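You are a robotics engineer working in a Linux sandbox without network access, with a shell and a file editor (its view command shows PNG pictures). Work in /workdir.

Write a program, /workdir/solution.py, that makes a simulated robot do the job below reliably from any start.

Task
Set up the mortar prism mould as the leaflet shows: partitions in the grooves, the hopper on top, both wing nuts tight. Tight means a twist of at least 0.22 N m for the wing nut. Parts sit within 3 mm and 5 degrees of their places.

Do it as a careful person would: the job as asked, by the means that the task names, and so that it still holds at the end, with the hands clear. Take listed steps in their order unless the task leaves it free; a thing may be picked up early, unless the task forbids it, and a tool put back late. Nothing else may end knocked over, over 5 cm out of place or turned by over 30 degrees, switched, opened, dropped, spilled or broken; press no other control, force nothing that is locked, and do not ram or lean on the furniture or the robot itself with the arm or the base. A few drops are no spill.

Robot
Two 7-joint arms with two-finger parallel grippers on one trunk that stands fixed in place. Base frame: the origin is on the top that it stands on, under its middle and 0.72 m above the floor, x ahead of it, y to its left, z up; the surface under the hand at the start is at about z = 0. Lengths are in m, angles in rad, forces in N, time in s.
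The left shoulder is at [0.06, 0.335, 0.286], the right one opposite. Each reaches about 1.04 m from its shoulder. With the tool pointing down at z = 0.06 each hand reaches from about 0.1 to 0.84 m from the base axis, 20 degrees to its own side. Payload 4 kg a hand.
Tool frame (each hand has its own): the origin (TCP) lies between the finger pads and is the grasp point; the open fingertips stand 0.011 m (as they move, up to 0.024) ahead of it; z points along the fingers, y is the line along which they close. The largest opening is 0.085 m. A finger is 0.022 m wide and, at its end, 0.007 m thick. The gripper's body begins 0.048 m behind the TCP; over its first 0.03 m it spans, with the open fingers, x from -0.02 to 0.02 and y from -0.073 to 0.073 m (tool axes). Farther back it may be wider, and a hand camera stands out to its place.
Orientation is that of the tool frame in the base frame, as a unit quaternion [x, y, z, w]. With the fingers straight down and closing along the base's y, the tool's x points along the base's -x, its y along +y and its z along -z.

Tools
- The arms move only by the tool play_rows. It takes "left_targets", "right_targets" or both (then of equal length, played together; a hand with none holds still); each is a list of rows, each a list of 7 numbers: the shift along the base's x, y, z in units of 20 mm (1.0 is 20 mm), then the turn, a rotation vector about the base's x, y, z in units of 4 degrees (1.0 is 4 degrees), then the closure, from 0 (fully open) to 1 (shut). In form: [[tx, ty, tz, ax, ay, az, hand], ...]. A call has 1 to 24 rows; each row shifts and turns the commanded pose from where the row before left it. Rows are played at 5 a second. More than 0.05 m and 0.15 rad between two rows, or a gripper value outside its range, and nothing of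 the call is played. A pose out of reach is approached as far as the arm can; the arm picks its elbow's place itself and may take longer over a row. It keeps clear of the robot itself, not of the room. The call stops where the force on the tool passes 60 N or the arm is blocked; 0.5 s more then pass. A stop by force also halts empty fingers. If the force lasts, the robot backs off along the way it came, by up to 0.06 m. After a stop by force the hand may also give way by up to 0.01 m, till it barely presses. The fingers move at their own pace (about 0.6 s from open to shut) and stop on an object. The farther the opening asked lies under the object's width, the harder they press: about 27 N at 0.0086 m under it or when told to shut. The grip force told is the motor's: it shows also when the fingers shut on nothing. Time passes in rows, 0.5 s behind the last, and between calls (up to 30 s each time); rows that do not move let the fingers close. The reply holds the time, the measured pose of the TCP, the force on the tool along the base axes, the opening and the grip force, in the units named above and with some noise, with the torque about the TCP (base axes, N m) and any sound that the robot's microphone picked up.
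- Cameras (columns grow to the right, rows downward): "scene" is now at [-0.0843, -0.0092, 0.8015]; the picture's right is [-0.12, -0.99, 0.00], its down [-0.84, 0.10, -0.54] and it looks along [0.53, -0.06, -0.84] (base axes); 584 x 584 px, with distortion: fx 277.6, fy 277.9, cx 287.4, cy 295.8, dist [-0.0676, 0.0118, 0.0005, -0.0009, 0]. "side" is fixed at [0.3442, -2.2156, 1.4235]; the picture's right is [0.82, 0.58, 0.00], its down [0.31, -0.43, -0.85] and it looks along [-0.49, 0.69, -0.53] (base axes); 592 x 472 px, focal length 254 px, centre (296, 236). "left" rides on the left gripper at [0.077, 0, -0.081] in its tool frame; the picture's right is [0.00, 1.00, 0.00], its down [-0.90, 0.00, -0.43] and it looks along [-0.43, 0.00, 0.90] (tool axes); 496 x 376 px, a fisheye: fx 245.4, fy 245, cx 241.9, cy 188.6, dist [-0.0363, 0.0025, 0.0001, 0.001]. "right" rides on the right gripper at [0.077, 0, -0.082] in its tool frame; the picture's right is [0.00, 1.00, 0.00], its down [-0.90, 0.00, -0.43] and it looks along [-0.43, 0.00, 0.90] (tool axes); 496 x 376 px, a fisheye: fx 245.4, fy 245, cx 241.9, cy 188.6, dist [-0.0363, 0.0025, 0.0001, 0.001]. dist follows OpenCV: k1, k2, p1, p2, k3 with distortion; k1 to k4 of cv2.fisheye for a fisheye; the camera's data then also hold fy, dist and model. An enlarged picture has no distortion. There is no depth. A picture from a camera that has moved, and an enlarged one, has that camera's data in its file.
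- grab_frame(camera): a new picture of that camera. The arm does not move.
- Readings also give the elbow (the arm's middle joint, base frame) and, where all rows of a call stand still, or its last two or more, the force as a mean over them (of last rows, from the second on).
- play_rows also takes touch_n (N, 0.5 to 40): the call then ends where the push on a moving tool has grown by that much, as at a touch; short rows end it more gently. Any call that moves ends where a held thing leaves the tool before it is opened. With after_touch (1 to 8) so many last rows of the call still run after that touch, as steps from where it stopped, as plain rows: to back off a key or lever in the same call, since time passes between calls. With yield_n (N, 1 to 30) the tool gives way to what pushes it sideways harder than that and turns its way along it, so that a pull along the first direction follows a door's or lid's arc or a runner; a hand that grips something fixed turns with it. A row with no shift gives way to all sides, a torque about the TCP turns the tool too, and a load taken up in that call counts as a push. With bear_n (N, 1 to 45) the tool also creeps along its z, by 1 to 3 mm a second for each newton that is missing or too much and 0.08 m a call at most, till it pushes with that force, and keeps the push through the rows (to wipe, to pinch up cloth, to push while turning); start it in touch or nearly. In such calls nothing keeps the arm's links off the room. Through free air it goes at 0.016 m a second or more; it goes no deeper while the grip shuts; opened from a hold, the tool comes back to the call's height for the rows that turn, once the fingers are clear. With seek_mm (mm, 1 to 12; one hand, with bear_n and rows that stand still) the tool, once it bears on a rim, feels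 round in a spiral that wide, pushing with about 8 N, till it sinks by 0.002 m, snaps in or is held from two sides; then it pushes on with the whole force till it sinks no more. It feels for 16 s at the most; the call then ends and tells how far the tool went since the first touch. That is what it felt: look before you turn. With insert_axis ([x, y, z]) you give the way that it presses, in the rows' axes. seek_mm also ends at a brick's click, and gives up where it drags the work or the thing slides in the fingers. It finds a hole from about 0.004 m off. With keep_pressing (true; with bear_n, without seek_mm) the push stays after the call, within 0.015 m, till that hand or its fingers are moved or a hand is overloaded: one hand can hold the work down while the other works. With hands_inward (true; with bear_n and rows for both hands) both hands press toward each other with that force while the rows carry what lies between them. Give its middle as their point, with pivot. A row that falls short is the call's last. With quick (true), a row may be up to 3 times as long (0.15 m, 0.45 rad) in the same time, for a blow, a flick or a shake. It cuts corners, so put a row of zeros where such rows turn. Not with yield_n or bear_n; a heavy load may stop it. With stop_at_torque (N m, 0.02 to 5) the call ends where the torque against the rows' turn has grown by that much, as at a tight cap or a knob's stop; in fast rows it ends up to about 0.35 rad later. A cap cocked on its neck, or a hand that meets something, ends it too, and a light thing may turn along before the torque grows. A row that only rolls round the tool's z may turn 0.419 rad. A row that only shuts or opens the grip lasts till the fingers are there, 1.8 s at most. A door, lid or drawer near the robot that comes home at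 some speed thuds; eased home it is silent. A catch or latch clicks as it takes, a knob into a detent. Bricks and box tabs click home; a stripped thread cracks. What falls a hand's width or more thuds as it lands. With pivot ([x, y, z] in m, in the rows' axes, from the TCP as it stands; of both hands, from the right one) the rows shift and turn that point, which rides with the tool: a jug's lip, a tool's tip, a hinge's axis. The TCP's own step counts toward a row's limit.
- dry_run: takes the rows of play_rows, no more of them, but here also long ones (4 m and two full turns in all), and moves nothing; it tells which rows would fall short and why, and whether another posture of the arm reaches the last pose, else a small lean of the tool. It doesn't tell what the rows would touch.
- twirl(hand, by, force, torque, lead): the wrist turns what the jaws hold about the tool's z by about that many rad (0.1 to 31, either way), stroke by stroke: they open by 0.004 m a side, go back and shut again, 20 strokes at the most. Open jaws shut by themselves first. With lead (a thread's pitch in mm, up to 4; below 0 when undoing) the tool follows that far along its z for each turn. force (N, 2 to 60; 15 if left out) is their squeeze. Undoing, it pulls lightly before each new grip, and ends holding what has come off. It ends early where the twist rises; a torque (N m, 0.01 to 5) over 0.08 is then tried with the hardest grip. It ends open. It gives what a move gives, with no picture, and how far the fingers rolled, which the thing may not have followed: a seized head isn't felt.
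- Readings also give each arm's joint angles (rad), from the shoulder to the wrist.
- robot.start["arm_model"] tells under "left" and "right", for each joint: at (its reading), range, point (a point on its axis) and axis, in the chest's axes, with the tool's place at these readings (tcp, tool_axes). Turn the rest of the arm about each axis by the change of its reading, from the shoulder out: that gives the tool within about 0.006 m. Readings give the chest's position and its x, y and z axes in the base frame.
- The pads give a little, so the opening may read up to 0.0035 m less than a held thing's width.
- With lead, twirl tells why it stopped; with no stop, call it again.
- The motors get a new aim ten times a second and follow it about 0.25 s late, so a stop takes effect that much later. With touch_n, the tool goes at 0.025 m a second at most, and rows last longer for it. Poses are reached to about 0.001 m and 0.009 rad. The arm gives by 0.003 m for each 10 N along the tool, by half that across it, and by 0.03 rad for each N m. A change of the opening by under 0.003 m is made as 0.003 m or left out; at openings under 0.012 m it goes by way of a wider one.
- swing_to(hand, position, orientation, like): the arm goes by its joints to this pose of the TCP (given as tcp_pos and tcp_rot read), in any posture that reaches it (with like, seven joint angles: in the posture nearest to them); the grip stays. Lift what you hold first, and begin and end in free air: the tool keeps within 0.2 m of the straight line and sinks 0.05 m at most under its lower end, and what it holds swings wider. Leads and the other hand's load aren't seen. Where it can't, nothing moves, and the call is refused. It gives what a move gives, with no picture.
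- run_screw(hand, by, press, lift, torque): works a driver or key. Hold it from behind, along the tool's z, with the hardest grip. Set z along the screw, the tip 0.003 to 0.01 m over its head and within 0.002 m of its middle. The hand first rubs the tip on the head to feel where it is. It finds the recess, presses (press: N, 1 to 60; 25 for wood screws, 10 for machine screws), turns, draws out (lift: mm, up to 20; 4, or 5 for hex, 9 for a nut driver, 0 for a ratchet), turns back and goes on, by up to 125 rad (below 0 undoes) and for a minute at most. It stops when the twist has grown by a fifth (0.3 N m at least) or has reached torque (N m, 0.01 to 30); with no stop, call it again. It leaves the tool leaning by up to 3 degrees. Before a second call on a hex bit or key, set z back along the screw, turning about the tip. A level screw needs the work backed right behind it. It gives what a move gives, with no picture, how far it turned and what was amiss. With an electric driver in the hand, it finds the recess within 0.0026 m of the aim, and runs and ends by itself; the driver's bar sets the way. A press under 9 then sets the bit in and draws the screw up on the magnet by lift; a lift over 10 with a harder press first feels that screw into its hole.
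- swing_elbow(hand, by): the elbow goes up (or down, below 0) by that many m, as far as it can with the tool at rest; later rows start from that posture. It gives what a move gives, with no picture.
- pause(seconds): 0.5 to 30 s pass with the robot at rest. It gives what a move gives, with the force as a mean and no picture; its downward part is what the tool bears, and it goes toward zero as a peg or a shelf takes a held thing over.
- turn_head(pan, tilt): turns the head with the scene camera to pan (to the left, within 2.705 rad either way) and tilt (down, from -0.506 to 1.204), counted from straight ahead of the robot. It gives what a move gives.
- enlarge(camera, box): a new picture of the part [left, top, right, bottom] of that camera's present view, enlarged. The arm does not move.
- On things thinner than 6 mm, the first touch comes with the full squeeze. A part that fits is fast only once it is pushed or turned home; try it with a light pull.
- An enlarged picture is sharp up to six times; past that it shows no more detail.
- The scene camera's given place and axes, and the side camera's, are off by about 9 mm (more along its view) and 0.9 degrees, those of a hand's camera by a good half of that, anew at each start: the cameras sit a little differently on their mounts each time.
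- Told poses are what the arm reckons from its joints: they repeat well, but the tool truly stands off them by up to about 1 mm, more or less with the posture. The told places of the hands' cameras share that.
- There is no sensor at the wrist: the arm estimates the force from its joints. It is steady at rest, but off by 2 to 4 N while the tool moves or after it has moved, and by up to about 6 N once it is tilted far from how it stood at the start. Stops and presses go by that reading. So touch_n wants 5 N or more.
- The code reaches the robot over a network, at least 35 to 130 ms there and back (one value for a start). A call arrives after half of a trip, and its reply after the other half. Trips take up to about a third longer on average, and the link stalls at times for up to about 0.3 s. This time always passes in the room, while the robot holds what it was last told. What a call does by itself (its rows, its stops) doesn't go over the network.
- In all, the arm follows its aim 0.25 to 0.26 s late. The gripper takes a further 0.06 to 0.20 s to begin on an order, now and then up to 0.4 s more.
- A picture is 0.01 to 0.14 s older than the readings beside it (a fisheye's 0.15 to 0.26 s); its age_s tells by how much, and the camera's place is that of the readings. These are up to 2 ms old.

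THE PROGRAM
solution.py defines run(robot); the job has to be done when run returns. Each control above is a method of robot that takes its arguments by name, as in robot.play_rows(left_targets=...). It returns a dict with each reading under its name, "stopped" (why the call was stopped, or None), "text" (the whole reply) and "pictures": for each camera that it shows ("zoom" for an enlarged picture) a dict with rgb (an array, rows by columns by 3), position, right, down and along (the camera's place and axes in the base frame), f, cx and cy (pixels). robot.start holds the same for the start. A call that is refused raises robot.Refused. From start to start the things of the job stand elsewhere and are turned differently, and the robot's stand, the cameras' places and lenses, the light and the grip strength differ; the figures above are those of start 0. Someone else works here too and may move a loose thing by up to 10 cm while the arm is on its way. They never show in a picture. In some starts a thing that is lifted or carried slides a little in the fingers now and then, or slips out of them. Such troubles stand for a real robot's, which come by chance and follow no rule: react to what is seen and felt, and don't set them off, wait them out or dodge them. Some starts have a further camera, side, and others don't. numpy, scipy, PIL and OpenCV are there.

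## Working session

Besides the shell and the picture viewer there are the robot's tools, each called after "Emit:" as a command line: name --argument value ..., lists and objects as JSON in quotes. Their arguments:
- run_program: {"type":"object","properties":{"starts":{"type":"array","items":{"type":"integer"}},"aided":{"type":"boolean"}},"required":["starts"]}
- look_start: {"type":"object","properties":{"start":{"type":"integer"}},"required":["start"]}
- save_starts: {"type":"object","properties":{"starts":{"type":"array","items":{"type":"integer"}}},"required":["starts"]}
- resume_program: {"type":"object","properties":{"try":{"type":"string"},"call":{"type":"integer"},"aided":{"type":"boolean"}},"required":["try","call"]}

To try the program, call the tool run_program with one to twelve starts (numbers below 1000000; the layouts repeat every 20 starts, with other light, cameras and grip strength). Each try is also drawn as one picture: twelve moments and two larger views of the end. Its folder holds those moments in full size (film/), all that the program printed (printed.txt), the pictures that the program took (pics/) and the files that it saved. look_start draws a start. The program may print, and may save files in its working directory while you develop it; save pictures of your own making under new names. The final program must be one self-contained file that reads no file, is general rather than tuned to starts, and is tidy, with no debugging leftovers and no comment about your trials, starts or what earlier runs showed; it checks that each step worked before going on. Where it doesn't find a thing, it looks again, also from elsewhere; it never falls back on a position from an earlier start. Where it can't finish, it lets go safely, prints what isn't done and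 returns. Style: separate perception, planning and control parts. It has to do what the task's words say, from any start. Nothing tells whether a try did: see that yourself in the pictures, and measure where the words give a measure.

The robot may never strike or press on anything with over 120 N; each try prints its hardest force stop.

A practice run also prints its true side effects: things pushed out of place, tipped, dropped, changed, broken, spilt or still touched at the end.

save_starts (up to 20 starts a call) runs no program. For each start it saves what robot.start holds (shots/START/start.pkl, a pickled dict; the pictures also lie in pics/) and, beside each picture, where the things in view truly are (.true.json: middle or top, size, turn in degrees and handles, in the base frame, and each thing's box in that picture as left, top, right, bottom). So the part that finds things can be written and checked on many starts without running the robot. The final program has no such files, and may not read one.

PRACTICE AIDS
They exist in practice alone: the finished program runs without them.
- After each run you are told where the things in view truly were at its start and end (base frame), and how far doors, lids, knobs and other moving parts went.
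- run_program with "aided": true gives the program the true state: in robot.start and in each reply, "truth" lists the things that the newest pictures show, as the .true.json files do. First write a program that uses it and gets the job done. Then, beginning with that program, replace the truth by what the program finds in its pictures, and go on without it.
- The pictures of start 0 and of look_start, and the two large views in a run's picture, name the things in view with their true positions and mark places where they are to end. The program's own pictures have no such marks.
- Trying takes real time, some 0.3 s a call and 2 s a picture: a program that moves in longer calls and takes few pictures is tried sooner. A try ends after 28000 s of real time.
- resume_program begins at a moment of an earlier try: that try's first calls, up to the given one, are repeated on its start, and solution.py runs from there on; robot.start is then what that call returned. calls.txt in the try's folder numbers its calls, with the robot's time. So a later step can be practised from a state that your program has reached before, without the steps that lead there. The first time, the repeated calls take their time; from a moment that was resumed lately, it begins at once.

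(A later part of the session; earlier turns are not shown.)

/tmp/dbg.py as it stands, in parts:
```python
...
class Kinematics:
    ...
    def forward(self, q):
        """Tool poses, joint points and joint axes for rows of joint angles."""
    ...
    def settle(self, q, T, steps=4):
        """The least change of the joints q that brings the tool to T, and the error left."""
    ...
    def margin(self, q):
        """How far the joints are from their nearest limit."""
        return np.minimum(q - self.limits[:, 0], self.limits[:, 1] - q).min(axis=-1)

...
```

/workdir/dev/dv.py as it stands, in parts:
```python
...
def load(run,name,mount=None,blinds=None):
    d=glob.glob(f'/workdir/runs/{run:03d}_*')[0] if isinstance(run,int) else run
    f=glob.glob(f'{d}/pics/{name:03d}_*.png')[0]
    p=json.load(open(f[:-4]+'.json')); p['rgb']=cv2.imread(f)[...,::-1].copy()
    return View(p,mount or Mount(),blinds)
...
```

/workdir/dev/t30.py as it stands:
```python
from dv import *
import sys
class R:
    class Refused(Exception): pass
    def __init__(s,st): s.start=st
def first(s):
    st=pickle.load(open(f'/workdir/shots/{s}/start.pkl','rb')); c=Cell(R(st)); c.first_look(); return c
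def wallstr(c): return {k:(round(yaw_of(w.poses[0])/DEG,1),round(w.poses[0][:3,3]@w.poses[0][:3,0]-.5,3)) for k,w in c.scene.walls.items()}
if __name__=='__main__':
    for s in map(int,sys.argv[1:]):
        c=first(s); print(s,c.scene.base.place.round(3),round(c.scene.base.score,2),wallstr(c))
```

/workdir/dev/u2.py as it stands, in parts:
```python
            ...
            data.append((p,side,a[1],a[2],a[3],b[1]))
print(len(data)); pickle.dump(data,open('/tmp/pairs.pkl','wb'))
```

```bash
cd /workdir/dev; export OMP_NUM_THREADS=1; cat > u3.py <<'E'
from t30 import *
c=first(0)
data=pickle.load(open('/tmp/pairs.pkl','rb'))
rng=np.random.default_rng(0)
out={}
for side in ('left','right'):
    K=getattr(c,side).kinematics
    D=[d for d in data if d[1]==side and len(d[4])<=9 and len(d[4])>=3]
    # pad to 9
    q=np.array([d[2] for d in D]); n=np.array([len(d[4]) for d in D]); qa=np.array([d[5] for d in D])
    P=np.array([np.concatenate([d[4],np.repeat(d[4][-1:],9-len(d[4]),0)]) for d in D])
    T0=np.array([d[3] for d in D])
    trail=[q]
    for i in range(9):
        q,e=K.settle(q,P[:,i],2); trail.append(q)
    trail=np.stack(trail,1)
    out[side]=dict(trail=trail,n=n,qa=qa,P=P,T0=T0,run=[d[0] for d in D])
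    ep,ea=K.forward(q)[1][:,3],K.forward(qa)[1][:,3]
    dev=np.linalg.norm(ep-ea,axis=1)
    big=np.abs(q-qa).max(1)>1.5
    print(side,len(D),big.sum(),np.percentile(dev[~big],[50,75,90,95,99,99.5]))
    q2=np.abs(trail[:,:,1]).min(1)
    for lo,hi in((0,.05),(.05,.1),(.1,.2),(.2,.3),(.3,.5),(.5,1),(1,3)):
        m=(q2>=lo)&(q2<hi)&~big
        print('  q2',lo,hi,m.sum(),np.percentile(dev[m],[50,90,99]) if m.any() else '')
pickle.dump(out,open('/tmp/tr.pkl','wb'))
E
time python3 u3.py
```

```text
left 11141 167 [0.0019 0.0032 0.0055 0.0187 0.0969 0.165 ]
  q2 0 0.05 1193 [0.0015 0.0127 0.1711]
  q2 0.05 0.1 652 [0.0019 0.0049 0.0344]
  q2 0.1 0.2 1519 [0.0019 0.0048 0.0398]
  q2 0.2 0.3 1471 [0.0021 0.0067 0.0279]
  q2 0.3 0.5 2459 [0.0018 0.0046 0.0248]
  q2 0.5 1 3202 [0.002  0.0045 0.0644]
  q2 1 3 478 [0.0034 0.0646 0.0681]
right 9599 65 [0.0017 0.0028 0.0047 0.011  0.065  0.1253]
  q2 0 0.05 1432 [0.0014 0.0079 0.0623]
  q2 0.05 0.1 527 [0.0012 0.0049 0.0522]
  q2 0.1 0.2 1431 [0.0016 0.0047 0.1309]
  q2 0.2 0.3 1179 [0.0015 0.0041 0.0234]
  q2 0.3 0.5 1951 [0.0016 0.0038 0.0486]
  q2 0.5 1 2662 [0.002  0.0045 0.0687]
  q2 1 3 352 [0.0021 0.0087 0.066 ]
real	0m3.778s
user	0m3.446s
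sys	0m0.320s
```

```bash
cd /workdir/dev; export OMP_NUM_THREADS=1; cat > u4.py <<'E'
from t30 import *
c=first(0)
out=pickle.load(open('/tmp/tr.pkl','rb'))
for side in ('left','right'):
    K=getattr(c,side).kinematics; o=out[side]; trail,qa=o['trail'],o['qa']; q=trail[:,-1]
    ep,ea=K.forward(q)[1][:,3],K.forward(qa)[1][:,3]
    dev=np.linalg.norm(ep-ea,axis=1)
    full=(o['n']==9)
    step=np.abs(np.diff(trail,axis=1))
    s=step[:,:,:6].max((1,2)); s7=step[:,:,6].max(1)
    print(side,full.sum())
    for name,f,edges in (('step',s,(0,.05,.1,.13,.16,.2,.25,.3,.5,9)),('step7',s7,(0,.1,.15,.2,.25,.3,.35,.4,9)),('margin',K.margin(trail).min(1),(-1,.1,.15,.2,.25,.3,.4,.6,9)),('elbow r',np.hypot(*K.forward(trail.reshape(-1,7))[1][:,3,:2].T).reshape(-1,10).min(1),(0,.14,.16,.18,.2,.25,9)),('q6',np.abs(trail[:,:,5]).min(1),(0,.2,.4,.6,.8,9))):
        for lo,hi in zip(edges,edges[1:]):
            m=(f>=lo)&(f<hi)&full
            if m.any(): print('  ',name,lo,hi,m.sum(),np.percentile(dev[m],[50,90,99]),'%.3f'%(dev[m]>.02).mean())
E
time python3 u4.py
```

```text
left 5483
   step 0 0.05 3262 [0.0017 0.0042 0.0206] 0.011
   step 0.05 0.1 1530 [0.002  0.0047 0.0639] 0.032
   step 0.1 0.13 403 [0.002  0.004  0.0237] 0.012
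   step 0.13 0.16 129 [0.0025 0.0058 0.036 ] 0.031
   step 0.16 0.2 52 [0.0024 0.0269 0.0573] 0.115
   step 0.2 0.25 85 [0.0031 0.011  0.0234] 0.024
   step 0.25 0.3 13 [0.013  0.1253 0.1492] 0.231
   step 0.3 0.5 9 [0.0123 0.0426 0.0485] 0.222
   step7 0 0.1 2253 [0.002  0.0045 0.0432] 0.020
   step7 0.1 0.15 3079 [0.0017 0.0044 0.0211] 0.012
   step7 0.15 0.2 96 [0.0023 0.0062 0.1579] 0.021
   step7 0.2 0.25 29 [0.0038 0.0292 0.0774] 0.172
   step7 0.25 0.3 18 [0.0408 0.1216 0.2   ] 0.611
   step7 0.3 0.35 6 [0.0319 0.1251 0.1971] 0.667
   step7 0.35 0.4 2 [0.1492 0.1492 0.1492] 1.000
   margin -1 0.1 3 [0.015  0.1671 0.2013] 0.333
   margin 0.1 0.15 47 [0.0022 0.0597 0.0868] 0.213
   margin 0.15 0.2 224 [0.002  0.0388 0.0653] 0.138
   margin 0.2 0.25 280 [0.0021 0.0171 0.0471] 0.050
   margin 0.25 0.3 304 [0.0021 0.016  0.0452] 0.082
   margin 0.3 0.4 836 [0.0019 0.0044 0.0152] 0.006
   margin 0.4 0.6 2130 [0.0018 0.0042 0.0172] 0.008
   margin 0.6 9 1659 [0.0018 0.004  0.0075] 0.001
   elbow r 0 0.14 96 [0.002  0.0146 0.1044] 0.062
   elbow r 0.14 0.16 390 [0.0023 0.0139 0.0206] 0.015
   elbow r 0.16 0.18 531 [0.0021 0.0052 0.0455] 0.040
   elbow r 0.18 0.2 362 [0.0021 0.0057 0.0473] 0.019
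   elbow r 0.2 0.25 954 [0.002  0.005  0.0637] 0.037
   elbow r 0.25 9 3150 [0.0017 0.004  0.0171] 0.010
   q6 0 0.2 18 [0.0033 0.013  0.0139] 0.000
   q6 0.2 0.4 24 [0.0031 0.0065 0.0093] 0.000
   q6 0.4 0.6 271 [0.0017 0.0037 0.0376] 0.018
   q6 0.6 0.8 512 [0.0019 0.0038 0.045 ] 0.020
   q6 0.8 9 4658 [0.0019 0.0047 0.0423] 0.020
right 4130
   step 0 0.05 2657 [0.0015 0.0034 0.0067] 0.003
   step 0.05 0.1 963 [0.002  0.0047 0.0269] 0.020
   step 0.1 0.13 181 [0.002  0.0205 0.1156] 0.110
   step 0.13 0.16 155 [0.0025 0.0329 0.094 ] 0.123
   step 0.16 0.2 81 [0.0031 0.0424 0.1716] 0.160
   step 0.2 0.25 61 [0.0074 0.0373 0.1508] 0.295
   step 0.25 0.3 21 [0.0105 0.056  0.1543] 0.238
   step 0.3 0.5 11 [0.0251 0.0675 0.1621] 0.636
   step7 0 0.1 1292 [0.0019 0.004  0.0165] 0.009
   step7 0.1 0.15 2544 [0.0015 0.0036 0.0203] 0.011
   step7 0.15 0.2 166 [0.0022 0.0092 0.0297] 0.036
   step7 0.2 0.25 62 [0.0099 0.0522 0.1177] 0.435
   step7 0.25 0.3 34 [0.0269 0.0842 0.1212] 0.618
   step7 0.3 0.35 19 [0.0193 0.1024 0.1508] 0.474
   step7 0.35 0.4 7 [0.0443 0.0881 0.1056] 0.857
   step7 0.4 9 6 [0.0258 0.1366 0.2078] 0.500
   margin -1 0.1 6 [0.0107 0.0514 0.0592] 0.333
   margin 0.1 0.15 90 [0.0023 0.0372 0.109 ] 0.156
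   margin 0.15 0.2 107 [0.0021 0.0371 0.0681] 0.178
   margin 0.2 0.25 142 [0.0019 0.0091 0.123 ] 0.085
   margin 0.25 0.3 165 [0.0018 0.012  0.1157] 0.073
   margin 0.3 0.4 507 [0.0019 0.0047 0.0556] 0.032
   margin 0.4 0.6 1767 [0.0016 0.0041 0.0369] 0.019
   margin 0.6 9 1346 [0.0016 0.0035 0.0059] 0.001
   elbow r 0 0.14 17 [0.0018 0.0261 0.0592] 0.118
   elbow r 0.14 0.16 91 [0.0022 0.0052 0.0207] 0.033
   elbow r 0.16 0.18 133 [0.0023 0.0089 0.0848] 0.060
   elbow r 0.18 0.2 99 [0.0022 0.0162 0.0367] 0.091
   elbow r 0.2 0.25 372 [0.002  0.0057 0.0471] 0.038
   elbow r 0.25 9 3418 [0.0016 0.004  0.0497] 0.022
   q6 0 0.2 29 [0.0025 0.0113 0.0279] 0.069
   q6 0.2 0.4 61 [0.0026 0.0174 0.0766] 0.082
   q6 0.4 0.6 155 [0.002  0.0051 0.0876] 0.065
   q6 0.6 0.8 418 [0.0019 0.0049 0.0791] 0.055
   q6 0.8 9 3467 [0.0016 0.004  0.0398] 0.020
real	0m1.567s
user	0m1.374s
sys	0m0.193s
```

```bash
cd /workdir/dev; export OMP_NUM_THREADS=1; grep -c "leant" ../runs/*/log.txt | grep -v ":0"; cat > u5.py <<'E'
from t30 import *
c=first(0)
data=pickle.load(open('/tmp/pairs.pkl','rb'))
import collections
rows=[]
for side in ('left','right'):
    K=getattr(c,side).kinematics
    D=[d for d in data if d[1]==side and d[0]>'../runs/06']
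    m=24
    q=np.array([d[2] for d in D]); n=np.array([len(d[4]) for d in D]); qa=np.array([d[5] for d in D])
    P=np.array([np.concatenate([d[4],np.repeat(d[4][-1:],m-len(d[4]),0)]) for d in D])
    T0=np.array([d[3] for d in D]); trail=[q]
    for i in range(m):
        q,e=K.settle(q,P[:,i],2); trail.append(q)
    trail=np.stack(trail,1)
    ep,ea=K.forward(q)[1][:,3],K.forward(qa)[1][:,3]
    dev=np.linalg.norm(ep-ea,axis=1)
    step=np.abs(np.diff(trail,axis=1)).max((1,2))
    pure=np.linalg.norm(P[:,-1,:3,3]-T0[:,:3,3],axis=1)<.005
    mar=K.margin(trail).min(1)
    for nm,mm in(('pure',pure),('moving',~pure)):
      for lo,hi in zip((0,.1,.15,.18,.2,.22,.25,.3),(.1,.15,.18,.2,.22,.25,.3,9)):
        k=mm&(step>=lo)&(step<hi)&(mar>.3)
        if k.any(): print(side,nm,lo,hi,k.sum(),(n[k]==9).sum(),np.percentile(dev[k],[50,90,99]))
E
python3 u5.py; grep -n "\.roll(\|\.play(\|\.travel(" src/*.py
```

```text
../runs/039_start12/log.txt:1
../runs/054_start11/log.txt:3
../runs/055_start102/log.txt:3
../runs/055_start106/log.txt:4
../runs/061_start131/log.txt:1
../runs/062_start141/log.txt:6
../runs/062_start151/log.txt:6
../runs/064_start281/log.txt:3
../runs/074_start413/log.txt:2
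left pure 0 0.1 53 36 [0.0018 0.0036 0.0051]
left pure 0.1 0.15 872 622 [0.0018 0.0036 0.0057]
left pure 0.2 0.22 159 0 [0.05   0.1359 0.1467]
left pure 0.22 0.25 11 0 [0.0589 0.1475 0.1512]
left pure 0.25 0.3 185 0 [0.0464 0.185  0.28  ]
left moving 0 0.1 3943 996 [0.0018 0.0039 0.1534]
left moving 0.1 0.15 1984 1081 [0.0018 0.0048 0.1608]
left moving 0.15 0.18 205 56 [0.0024 0.0072 0.1697]
left moving 0.18 0.2 107 23 [0.0018 0.0065 0.1368]
left moving 0.2 0.22 47 23 [0.0035 0.014  0.0918]
left moving 0.22 0.25 63 41 [0.0049 0.0202 0.133 ]
left moving 0.25 0.3 41 8 [0.0174 0.1716 0.2619]
left moving 0.3 9 28 3 [0.0255 0.0803 0.1619]
right pure 0 0.1 11 9 [0.0013 0.0028 0.0033]
right pure 0.1 0.15 786 434 [0.0014 0.003  0.0045]
right pure 0.2 0.22 103 0 [0.1051 0.1252 0.1353]
right pure 0.22 0.25 135 0 [0.129  0.1463 0.1587]
right pure 0.25 0.3 270 0 [0.1565 0.1754 0.196 ]
right moving 0 0.1 3052 582 [0.0016 0.0037 0.0401]
right moving 0.1 0.15 1930 973 [0.0015 0.0039 0.037 ]
right moving 0.15 0.18 231 76 [0.002  0.0207 0.1561]
right moving 0.18 0.2 132 40 [0.002  0.0097 0.0717]
right moving 0.2 0.22 55 23 [0.0027 0.0223 0.041 ]
right moving 0.22 0.25 41 14 [0.0097 0.0378 0.0724]
right moving 0.25 0.3 45 14 [0.0112 0.076  0.1817]
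right moving 0.3 9 23 14 [0.0208 0.0541 0.1878]
src/d_parts.py:68:        along, u, v = np.roll(np.eye(3), -i, axis=0) * [[1], [a], [b]]
src/e_view.py:151:        before, after = np.roll(strength, 1, axis=1), np.roll(strength, -1, axis=1)
src/g_find.py:146:            past = len(bulk) - np.roll(np.cumsum(np.histogram(bulk @ normal, ticks)[0]), -4)
src/h_parts.py:43:                     - 0.5 * (np.roll(strip, flank, axis=1) + np.roll(strip, -flank, axis=1))
src/h_parts.py:44:                     - 0.1 * (np.roll(cap, end, axis=0) + np.roll(cap, -end, axis=0)))
src/i_askew.py:31:    corners = normals + np.roll(normals, -1, axis=0)
src/i_askew.py:41:        weights = np.repeat(np.dstack([bright ^ np.roll(bright, -1, axis=1), 3 * bright, bright]),
src/t_control.py:136:        return self.play(straight(self.pose, goal, step=step), **options)
src/t_control.py:141:        return self.play([pose(start[:3, 3], turn(Z, -a)[:3, :3] @ start[:3, :3]) for a in angles], **options)
src/t_control.py:156:            stopped = self.play(poses[i:i + STRETCH])
src/v_survey.py:58:                arm.travel(way_out, still_clear)
src/v_survey.py:68:            if (arm.travel(route.before, still_clear) and all(swing(*ends) for ends in route.swings)
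src/v_survey.py:69:                    and arm.travel(route.after, still_clear)):
src/w_skills.py:31:                arm.play(poses)
src/w_skills.py:154:            arm.play(poses, touch_n=TOUCH)
src/w_skills.py:279:        arm.play([tool(-6, 0, depth, dip, 0) for depth, dip in ((-3, 0), (-3, 0), (1, 1.6), (6, 3.3), (6, 3.3))]
src/w_skills.py:282:        arm.play([tool(1, 0, 6, dip, 0.9 * wave) for dip, wave in zip(np.linspace(2.2, 0, 20), waves)] + level)
src/w_skills.py:285:        arm.play([tool(0, aside, 8, 0, wag) for aside, wag in zip(far_end, wags)] + level)
src/w_skills.py:325:        arm.play(turning(0, STROKE), stop_at_torque=0.3)
src/w_skills.py:330:        arm.play(turning(turned_since(start, arm.pose), 0))
src/w_skills.py:381:            stopped = arm.roll(STROKE - turned_since(start, arm.pose), 0.13, stop_at_torque=0.3)
src/w_skills.py:383:                arm.roll(0.025)
src/w_skills.py:401:                arm.roll(-turned_since(tool, arm.pose), 0.32)
src/w_skills.py:407:                arm.roll(STROKE, stop_at_torque=TIGHT)
```

```bash
cd /workdir/dev; cat src/w_skills.py
```

```text
# ======================================================================
# Control: handling the parts
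# ======================================================================

TOUCH, PUSH, SHOVE = 9, 10, 15
HOVER_HIGH, HOVER_LOW = 0.045, 0.012
TIGHT, SNUG, MOST_STROKES, CLEAR_OF_WINGS = 0.45, 2 * MM, 18, NUT_SPAN + 0.012
SEATED, THREADED, DEEP_IN_GROOVES = 2.5 * MM, 2.2 * MM, 0.012
PAD_FRICTION = 0.58
JAW_PLAY = 0.55  # how far the jaws can turn on a nut's hub till they meet its wings
GIVE = 0.15 * MM  # how far the arm gives sideways for each newton
AIM_OFFSETS = 0.7 * MM * np.array([(0, 0), (0, 0), (1, 1), (-1, -1), (1, -1), (-1, 1)])


def turned_since(start, tool):
    """How far a tool that points down has turned clockwise, within a stroke."""
    return wrap(yaw_of(start) - yaw_of(tool) - STROKE / 2) + STROKE / 2


class Fitter(Cell):
    """Takes parts, lays them down and sets them into the mould."""

    def side_views(self, arm, plate):
        """One view hardly shows a plate's height and lean, so the hand swings aside, if it has room, and back."""
        start, router = arm.pose, self.router(arm)
        for angle in (0.4, -0.4, 0.25, -0.25):
            poses = straight(start, lifted(plate.frame @ turn(X, angle) @ inverse(plate.frame) @ start, 0.01))
            if router.hand_gap(poses).min() > TRAVEL_CLEARANCE and router.follows(arm.joints, poses) is not None:
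                arm.play(poses)
                arm.rest(1)
                view = arm.look(plate.points, margin=25)
                arm.move(start)
                return [view]
        return []

    def inspect(self, arm, thing):
        """The thing as the hand's camera shows it from close by."""
        views = self.side_views(arm, thing) if thing.kind in THICKNESS else []
        arm.rest(1)
        found = recognise([*views, arm.look(thing.points, margin=25)], thing,
                          self.scene.obstacles(thing), self.scene.wanted())
        self.scene.replace(thing)
        if not found:
            raise Lost(f"the {thing.kind.name} is not where it was seen")
        self.scene.note(found)
        return found

    def look_closer(self, thing):
        """Inspect a thing from above, or from nearer the middle of the bench, where the least of it is hidden."""
        arm = min(self.arms, key=lambda arm: np.linalg.norm(arm.kinematics.shoulder - thing.place))
        self.park(arm.other)
        solids, router = self.scene.obstacles(thing), self.router(arm)
        inward = unit((self.scene.base.place + 0.1 * X - thing.place) * (1, 1, 0))
        goals = [downward(*thing.place + height * Z + aside * inward, yaw)
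                 for height, aside in ((0.14, 0), (0.19, 0), (0.16, 0.07), (0.19, 0.12))
                 for yaw in np.arange(8) * np.pi / 4]
        goals = [T for T in goals if router.hand_gap([T])[0] > TRAVEL_CLEARANCE and len(router.postures(T))]
        goals.sort(key=lambda T: solids.hide(thing.points, (T @ arm.lens_in_tool)[:3, 3]).mean()
                   + distance(T, thing.frame))
        self.go(arm, goals[:10])
        return self.inspect(arm, thing)

    def line_up(self, plan, choose):
        """Bring the hand before the thing, and plan anew for what it sees there till the plan holds."""
        arm = plan.arm
        self.park(arm.other)
        self.ease(arm)
        for _ in range(3):
            arm.set_opening(plan.pick.opening)
            self.go(arm, [backed(plan.pick.tool)], [plan.pick.tool])
            thing = self.inspect(arm, plan.thing)
            plan = choose(thing, [arm]) if thing.kind is plan.thing.kind else None
            if not plan or (distance(backed(plan.pick.tool), arm.pose) < 0.015
                            and angle_between(plan.pick.tool, arm.pose) < 0.3):
                break
        return plan

    def grasp(self, plan):
        """Bring the jaws round the thing and close them. They may stop short, if that leaves a hold."""
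        arm, stance, grip, thing = plan.arm, plan.pick, plan.grip, plan.thing
        flat = thing.rest.name == "flat"

        def shortfall():
            return (inverse(arm.pose) @ stance.tool)[2, 3]

        stopped = (arm.move(backed(stance.tool, 0.008), 0.008, touch_n=TOUCH)
                   or arm.move(stance.tool, 0.004, touch_n=TOUCH))
        if not stopped and distance(arm.pose, stance.tool) > 5 * MM:
            self.release(arm, stance)
            raise Blocked(f"the {arm.side} arm does not get to the {thing.kind.name}")
        if flat and not stopped:  # the fingertips feel for what the plate lies on
            stopped = arm.move(backed(stance.tool, -8 * MM), 0.003, touch_n=TOUCH) or arm.move(stance.tool)
            say('   felt for it',round(shortfall()*1e3,1),arm.force,arm.pose[2,3])
        if stopped and thing.kind in THICKNESS and not grip.across and shortfall() < grip.bite - 6 * MM:
            arm.set_opening(0)  # this rights a plate that leans
            arm.set_opening(grip.width + 5 * MM)
            stopped = arm.move(stance.tool, 0.004, touch_n=TOUCH)
        if stopped and shortfall() < grip.bite - (2 * MM if grip.across or thing.kind in SMALL_PARTS else 9 * MM):
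            advance = tip_ahead(grip.width) - tip_ahead(arm.opening)  # the fingertips go ahead as they close
            stopped = arm.move(backed(arm.pose, advance + (-1.5 if flat else 1.5) * MM))
        if stopped:
            self.release(arm, stance)
            raise Jammed(f"the jaws do not get round the {thing.kind.name}")
        self.close_on(arm, thing, grip, stance)

    def close_on(self, arm, thing, grip, stance):
        """Shut the jaws on a thing; on a plate's edges in two steps, lest one finger miss and the other push it."""
        for opening in (grip.width - 0.01, 0) if grip.across and thing.kind in THICKNESS else (0,):
            arm.set_opening(opening)
            excess = arm.opening - grip.width
            say('   edges',round(excess*1e3,1),arm.force,arm.pose[2,3]) if opening else 0
            if not -5 * MM < excess < 3 * MM:
                self.release(arm, stance)
                raise (Jammed if excess > 0 else Lost)(f"the jaws do not close on the {thing.kind.name} as planned")
        arm.held = Held(thing.kind, grip, inverse(grip.tool))
        self.scene.replace(thing)

    def take_hold(self, plan):
        plan.arm.set_opening(plan.pick.opening)
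        self.go(plan.arm, [backed(plan.pick.tool)], [plan.pick.tool])
        self.grasp(plan)

    def lift_out(self, arm, stance, thing):
        way = backed if thing.kind in SMALL_PARTS else lifted
        if arm.move(way(stance.tool, 0.02), 0.005, touch_n=17) or arm.move(way(stance.tool)):
            arm.move(stance.tool, 0.004, touch_n=TOUCH)
            self.release(arm, stance)
            self.scene.replace(None, thing)
            raise Jammed(f"the {thing.kind.name} does not come free")

    @staticmethod
    def draw_up(arm):
        """Raise the end of a jammed plate till it is free, by a long, steady pull, no harder than the pads can hold."""
        start, idle, most = arm.pose, arm.force, PAD_FRICTION * arm.reading("grasp_force")
        for _ in range(100):
            load = arm.force - idle
            if most + load[2] > 0:
                arm.move(moved(arm.pose, (*GIVE * load[:2], np.clip((most + load[2]) / 3, 1.2, 4) * MM)))
            resists = idle[2] - arm.force[2] > 0.6 * most
            if resists:
                arm.order("pause", seconds=20)
            say('   pull',round(distance(start,arm.pose)*1e3,1),arm.force-idle,round(most,1))
            if distance(start, arm.pose) > (0.065 if resists else 0.04):
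                return

    def slide_to(self, arm, plate, grip):
        """Lead the open jaws along a plate to a grip; they may drag it. Returns the plate as it stands then."""
        for _ in range(3):
            poses = straight(arm.pose, plate.pose @ grip.tool, step=0.005)
            if self.router(arm).follows(arm.joints, poses) is None:
                break
            arm.play(poses, touch_n=TOUCH)
            arm.rest(2)
            view, its_kind = arm.look(plate.points, margin=40), {kind: kind is plate.kind for kind in PARTS}
            seen = recognise([view], plate, self.scene.obstacles(), its_kind) or plate
            along, aside, _ = (inverse(plate.frame) @ seen.frame)[:3, 3]
            say('   slid',round(along*1e3,1),round(aside*1e3,1),six(inverse(plate.pose@grip.tool)@arm.pose))
            if abs(along) > 0.055 or abs(aside) > 0.01:
                break
            plate = askew(plate.kind, plate.pose @ shift(along))
            if abs((inverse(plate.pose) @ arm.pose @ inverse(grip.tool))[0, 3]) < 6 * MM:
                break
        return plate

    def work_loose(self, plan):
        """Free a plate, which the arm holds by an end, from what jams it. The jaws stay round it, lest it topple."""
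        arm, grip = plan.arm, plan.grip
        self.draw_up(arm)
        arm.move(lifted(plan.pick.tool, -0.02), 0.004, touch_n=SHOVE)
        say('   lowered end',six(arm.pose),arm.force)
        middle = Grip(shift(-grip.contact[0, 3]) @ grip.contact, grip.bite, grip.width)
        plate = askew(plan.thing.kind, flat_pose(*arm.part[:2, 3], RACK_HEIGHT + 0.016, yaw_of(arm.part)))
        arm.held = None
        arm.set_opening(grip.width + 3 * MM)
        arm.move(lifted(arm.pose, min((plate.pose @ middle.tool - arm.pose)[2, 3], 0)), 0.005, touch_n=TOUCH)
        arm.set_opening(grip.width + 8 * MM)
        plate = self.slide_to(arm, plate, middle)
        stance = Stance(arm.pose, plan.pick.opening, backed)
        self.close_on(arm, plate, middle, stance)
        self.lift_out(arm, stance, plate)
        self.refit(arm, jolted=True)

    def refit(self, arm, points=(), jolted=False):
        """Look at the held part, and at further points, and note how the part sits in the jaws.

        A partition shows little but its top edge, so its end under the camera is looked at closely too.
        """
        arm.rest(2)
        kind = arm.held.kind
        views = [arm.look(np.vstack([apply(arm.part, kind.shape.points), *points]))]
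        if kind is PARTITION:
            ends = apply(arm.part, lattice([-0.076, 0.076], [0], [-PLATE_HEIGHT / 2, PLATE_HEIGHT / 2]))
            views.append(arm.look(ends[[np.linalg.norm(ends - views[0].eye, axis=1).argmin()]]))
        fit = fit_held(views, kind, arm.part, arm.pose, self.scene.obstacles(), jolted)
        if fit.support > 0.4:
            arm.held.in_tool = inverse(arm.pose) @ fit.pose
        return [view.hiding(kind.shape.solids.at(arm.part)) for view in views]

    def release(self, arm, stance):
        arm.held = None
        arm.set_opening(stance.opening)
        arm.move(stance.way(arm.pose, 0.012), 0.004)
        arm.move(stance.way(arm.pose, APPROACH - 0.012))

    def carry(self, arm, part, then):
        """Bring the held part to that pose."""
        if arm.held.kind in SMALL_PARTS and self.scene.steps[0][0].thing:
            for place in self.scene.way_round(arm.part[:3, 3], part[:3, 3]):
                with contextlib.suppress(Blocked):
                    self.go(arm, [arm.tool_for(pose(place + height * Z, part[:3, :3])) for height in (0.1, 0.14)])
        self.go(arm, [arm.tool_for(part)], then)

    def lay_down(self, plan):
        arm, goal = plan.arm, plan.place.tool @ inverse(plan.grip.tool)
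        self.carry(arm, lifted(goal, HOVER_HIGH), [arm.tool_for(goal)])
        self.refit(arm)
        if not arm.move(arm.tool_for(lifted(goal, 0.006)), 0.008, touch_n=TOUCH):
            arm.move(arm.tool_for(lifted(goal, -0.001)), 0.002, touch_n=6)
        say('  down',six(arm.pose),arm.force,arm.opening)
        self.release(arm, plan.place)
        truth(self.link,plan.result.kind.name,plan.result.pose)
        self.scene.replace(None, plan.result)

    def let_go(self, arm):
        """Put away what the hand holds; where that cannot be done, lower it onto what is below and open."""
        if not arm.held:
            return
        plans = Planner(self.scene, [arm]).putting_away(arm, askew(arm.held.kind, arm.part), arm.held.grip)
        for plan in itertools.islice(plans, 0, 12, 3):
            try:
                return self.lay_down(plan)
            except Setback:
                if not arm.held:
                    raise
        stance = Stance(arm.pose, arm.opening + 0.012, lifted)
        arm.held = None
        arm.move(lifted(arm.pose, 0.02 - arm.pose[2, 3]), 0.005, touch_n=TOUCH)
        self.release(arm, stance)
        raise Lost("a part had to be let go")

    def hand_over(self, giver):
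        """Pass a plate that is held by its edges to the other hand, which takes it by its faces."""
        taker, planner = giver.other, Planner(self.scene, self.arms)
        offers = list(itertools.islice(planner.offers(giver), 2))
        self.go(giver, offers)
        for look in (True, False):
            plan = planner.taking_over(giver, giver.pose, giver.links())
            if not plan:
                raise Setback("the other hand cannot take the plate over")
            taker.set_opening(plan.pick.opening)
            self.go(taker, [backed(plan.pick.tool)])
            say('  offer',giver.side,six(giver.pose),giver.joints.round(1),taker.joints.round(1),six(plan.grip.tool))
            if look:
                taker.rest(1)
                view = taker.look(apply(giver.part, giver.held.kind.shape.points))
                fit = fit_offered(view, giver.held.kind, giver.part, gripper_solids(giver.opening).at(giver.pose))
                if fit.support < 0.4:
                    raise Setback("the plate does not show in the hand that offers it")
                giver.held.in_tool = inverse(giver.pose) @ fit.pose
        self.grasp(plan)
        say('  taken',six(inverse(plan.pick.tool)@taker.pose),taker.force,giver.force)
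        self.release(giver, Stance(giver.pose, PLATE_HEIGHT + 0.012, backed))
        self.park(giver)

    @staticmethod
    def lead_into_grooves(arm, entry):
        """Nose a partition's dipped far end into its groove, let the near end down, wagging, and stir both ends."""
        far = -np.sign(arm.pose[:3, 0] @ entry[:3, 0])
        corner = shift(far * PARTITION_SIZE[0] / 2, 0, -PLATE_HEIGHT / 2)

        def tool(ahead, aside, depth, dip, wag):
            there = shift(far * ahead * MM, aside * MM, -depth * MM) @ turn(Z, wag * DEG) @ turn(Y, far * dip * DEG)
            return arm.tool_for(entry @ corner @ there @ inverse(corner))

        phases, fading = np.arange(1, 25) * np.pi / 4, np.linspace(1, 0.2, 24)
        waves, level = np.sin(phases), [tool(0, 0, 8, 0, 0)] * 2
        arm.play([tool(-6, 0, depth, dip, 0) for depth, dip in ((-3, 0), (-3, 0), (1, 1.6), (6, 3.3), (6, 3.3))]
                 + [tool(ahead, aside, 6, 3.3, 0) for ahead, aside in zip(np.linspace(-2, 1, 24), 3 * fading * waves)])
        say('   nosed',six(inverse(entry)@arm.part),arm.force,arm.reading('moment'))
        arm.play([tool(1, 0, 6, dip, 0.9 * wave) for dip, wave in zip(np.linspace(2.2, 0, 20), waves)] + level)
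        far_end, near_end = 4 * fading * waves, 4 * fading * np.cos(phases)
        wags = far * (far_end - near_end) / (PARTITION_SIZE[0] / MM * DEG)
        arm.play([tool(0, aside, 8, 0, wag) for aside, wag in zip(far_end, wags)] + level)

    def lower_into(self, arm, slot, goal, offset):
        """Aim by pictures of both the part and the mould, and lower the part. Returns the goal as they show it."""
        kind, views = slot.kind, []
        target = [apply(lifted(goal, by), kind.shape.points) for by in (0, -0.05 * (kind is NUT))]
        for height in (HOVER_HIGH, HOVER_LOW):
            arm.move(arm.tool_for(lifted(goal, slot.depth + height)))
            views = self.refit(arm, target) + views * (kind in SMALL_PARTS)
        frame = fit_mould(views, self.scene, arm.base_frame, kind)
        seen = frame @ inverse(arm.base_frame) @ goal
        goal = seen @ shift(*offset)
        if kind is PARTITION:
            self.lead_into_grooves(arm, lifted(goal, slot.depth))
            say('   felt',six(inverse(lifted(goal, slot.depth))@arm.part),arm.force,arm.reading('moment')); truth(self.link,'partition',arm.part)
        else:
            arm.move(arm.tool_for(lifted(goal, slot.depth + 0.003)))

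        def press_down():
            """Lower the part for as long as it sinks; the rubbing of a groove can feel like a touch."""
            for _ in range(5):
                before = arm.part[2, 3]
                arm.move(lifted(arm.pose, goal[2, 3] - before - 0.004), 0.004, touch_n=7)
                if arm.part[2, 3] < goal[2, 3] + SEATED or before - arm.part[2, 3] < 1.5 * MM:
                    break
            return arm.part[2, 3] - goal[2, 3]

        if SEATED < press_down() < slot.depth + 0.004 and kind is not PARTITION:
            say('   seek from', round((arm.part[2, 3] - goal[2, 3])*1e3,1))
            arm.rest(2, bear_n=PUSH, seek_mm=3, insert_axis=[0, 0, -1])
            press_down()
        return seen

    def start_thread(self, arm, seat):
        """Give the held nut its first half turn. Returns whether it has taken the thread; if not, it is turned back."""
        axis, start = pose(arm.part[:3, 3]), arm.pose

        def turning(first, last):
            return [axis @ turn(Z, -angle) @ inverse(axis) @ start for angle in np.linspace(first, last, 25)[1:]]

        arm.play(turning(0, STROKE), stop_at_torque=0.3)
        arm.move(lifted(arm.pose, seat[2, 3] - arm.part[2, 3]), 0.002, touch_n=7)
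        say('started',six(inverse(pose(seat[:3,3]))@arm.part),arm.opening,arm.force,arm.reading('moment'))
        if arm.part[2, 3] < seat[2, 3] + THREADED:
            return True
        arm.play(turning(turned_since(start, arm.pose), 0))
        return False

    def push_home(self, arm, seat):
        """Push the held partition down, if both its ends are in their grooves. Returns whether they are."""
        highest = arm.part[2, 3] - seat[2, 3]
        if DEEP_IN_GROOVES < highest < PLATE_HEIGHT - 0.01:
            self.refit(arm, jolted=True)
            say('   stuck',six(inverse(seat)@arm.part))
            highest = arm.part[2, 3] + abs(arm.part[2, 0]) * PARTITION_SIZE[0] / 2 - seat[2, 3]
        if highest > PLATE_HEIGHT - 0.01:
            return False
        if highest > DEEP_IN_GROOVES:  # it wedges unless it is level
            arm.move(arm.tool_for(arm.part @ turn(Y, np.arctan(arm.part[2, 0] / arm.part[2, 2]))), touch_n=SHOVE)
        arm.move(lifted(arm.pose, seat[2, 3] - arm.part[2, 3] - 0.004), 0.004, touch_n=SHOVE)
        say('   pushed',six(inverse(seat)@arm.part),arm.force)
        return True

    def insert(self, arm, slot, goal):
        """Set the held part into its slot. A partition that misses its grooves swings, and has to be grasped anew."""
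        kind, goal = slot.kind, arm.base_frame @ inverse(self.scene.base.frame) @ goal
        tool = arm.tool_for(goal)
        self.carry(arm, lifted(goal, slot.depth + HOVER_HIGH), [tool, *stroke(tool) * (kind is NUT)])
        for offset in AIM_OFFSETS[:1 if kind is PARTITION else None]:
            seat = self.lower_into(arm, slot, goal, offset)
            if (self.push_home(arm, seat) if kind is PARTITION
                    else arm.part[2, 3] < seat[2, 3] + SEATED and (kind is not NUT or self.start_thread(arm, seat))):
                return
            arm.move(lifted(arm.pose, seat[2, 3] + slot.depth + HOVER_HIGH - arm.part[2, 3]), 0.01)
            self.refit(arm, jolted=True)
        raise Setback(f"the {kind.name} does not go in")

    def confirm(self, arm, slot, part):
        """Look at a part that was let go in its slot, and note it there if it sits right. Returns its pose as seen."""
        scene = self.scene
        arm.rest(1)
        views = [arm.look(apply(part, slot.kind.shape.points), margin=25)]
        seat = arm.base_frame @ inverse(scene.base.frame) @ scene.seat(slot)
        guesses = [flat_pose(*seat[:2, 3], part[2, 3] if slot.kind is NUT else seat[2, 3], yaw_of(part)), part]
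        if slot.kind is NUT:
            guesses += [guesses[0] @ turn(Z, yaw * DEG) for yaw in range(-90, 90, 15)]
        seen = self.check_slot(arm, views, slot, guesses)
        if not slot.thing:
            raise (Lost if seen is None else Setback)(f"the {slot.kind.name} does not sit right")
        return seen

    @staticmethod
    def pull_tight(arm, start):
        """Turn the nut in the jaws by half a turn at the most, trying the twist wherever it rises. Is it tight?"""
        idle = arm.twist
        for _ in range(12):
            stopped = arm.roll(STROKE - turned_since(start, arm.pose), 0.13, stop_at_torque=0.3)
            for _ in range(8 if stopped else 0):
                arm.roll(0.025)
                say('   twist',round(turned_since(start,arm.pose)/DEG,1),arm.opening,arm.twist,idle)
                if min(arm.twist, arm.twist - idle) > TIGHT:
                    return True
            if turned_since(start, arm.pose) > STROKE - 0.1:
                break
        return False

    def turn_down(self, arm, tool, free, most):
        """Turn a nut by half turns, the `free` ones briskly; it sinks between the jaws, which keep their height.

        Returns the angle turned, and whether the nut is tight.
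        """
        total, tight = 0.0, False
        for count in range(most):
            if count:
                arm.set_opening(CLEAR_OF_WINGS)
                arm.free_elbow()
                arm.roll(-turned_since(tool, arm.pose), 0.32)
                arm.free_elbow()
                if distance(tool, arm.pose) > 0.8 * MM or angle_between(tool, arm.pose) > 0.03:
                    arm.move(tool)
            arm.set_opening(0)
            if count < free:
                arm.roll(STROKE, stop_at_torque=TIGHT)
            else:
                tight = self.pull_tight(arm, tool)
            turned = turned_since(tool, arm.pose)
            say('stroke',count,free,tool[:3,3]*1e3,round(turned/DEG),arm.opening,arm.force,arm.reading('moment'))
            total += turned
            if tight or turned < STROKE - 0.1:
                break
        return total, tight

    def screw_down(self, plan, partner):
        """Run a nut down its stud and tighten it.

        A nut that bears alone would lever the hopper up, so it stops short of its sleeve till its partner is down too.
        """
        arm, slot, tool = plan.arm, plan.slot, plan.pick.tool
        self.park(arm.other)
        arm.set_opening(CLEAR_OF_WINGS)
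        self.go(arm, [backed(tool)], [tool, *stroke(tool)])
        nut = self.confirm(arm, slot, arm.base_frame @ inverse(self.scene.base.frame) @ slot.thing.pose)
        tool = min((flat_pose(*nut[:2, 3], SLEEVE_TOP, yaw_of(nut) + yaw) @ plan.grip.tool for yaw in (0, np.pi)),
                   key=lambda T: angle_between(T, tool))
        stance = Stance(tool, CLEAR_OF_WINGS, lifted)
        if arm.move(backed(tool, 0.03)) or arm.move(tool, 0.005, touch_n=TOUCH):
            self.release(arm, stance)
            raise Lost("the jaws do not get round the wing nut")
        free = int((slot.gap - 0.6 * MM) / (PITCH * STROKE / (2 * np.pi)))
        turned, tight = self.turn_down(arm, tool, free, MOST_STROKES if partner.gap < SNUG else free)
        partner.tight &= turned < JAW_PLAY + 0.35
        nut = arm.pose @ inverse(plan.grip.tool)
        self.release(arm, stance)
        self.confirm(arm, slot, nut)
        truth(self.link,'nut');truth(self.link,'sleeve')
        slot.tight = tight and slot.gap < SNUG
        if tight and not slot.tight:
            raise Setback("a wing nut binds above its sleeve")

    def shove(self, plan):
        """Push a thing along the bench, for as long as it slides easily. It has to be found anew after that."""
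        arm, start = plan.arm, plan.pick.tool
        arm.set_opening(0)
        self.go(arm, [backed(start)], [start, plan.place.tool])
        if arm.move(start, 0.005, touch_n=TOUCH):
            arm.move(backed(arm.pose, 2 * MM))
        if arm.pose[2, 3] - start[2, 3] < np.ptp(plan.thing.points[:, 2]) - 4 * MM:
            arm.move(lifted(plan.place.tool, arm.pose[2, 3] - start[2, 3]), 0.005, touch_n=SHOVE)
            arm.move(moved(arm.pose, -0.004 * unit(plan.place.tool[:3, 3] - start[:3, 3])))
        self.release(arm, plan.place)
        raise Lost(f"the {plan.thing.kind.name} had to be pushed out of a tight place")

    def perform(self, plan):
        arm = plan.arm
        if not plan.grip:
            return self.shove(plan)
        self.take_hold(plan)
        self.lift_out(arm, plan.pick, plan.thing)
        if not plan.place:
            return self.hand_over(arm)
        if not plan.slot:
            return self.lay_down(plan)
        self.insert(arm, plan.slot, plan.place.tool @ inverse(plan.grip.tool))
        part = arm.part
        self.release(arm, plan.place)
        self.confirm(arm, plan.slot, part)
```

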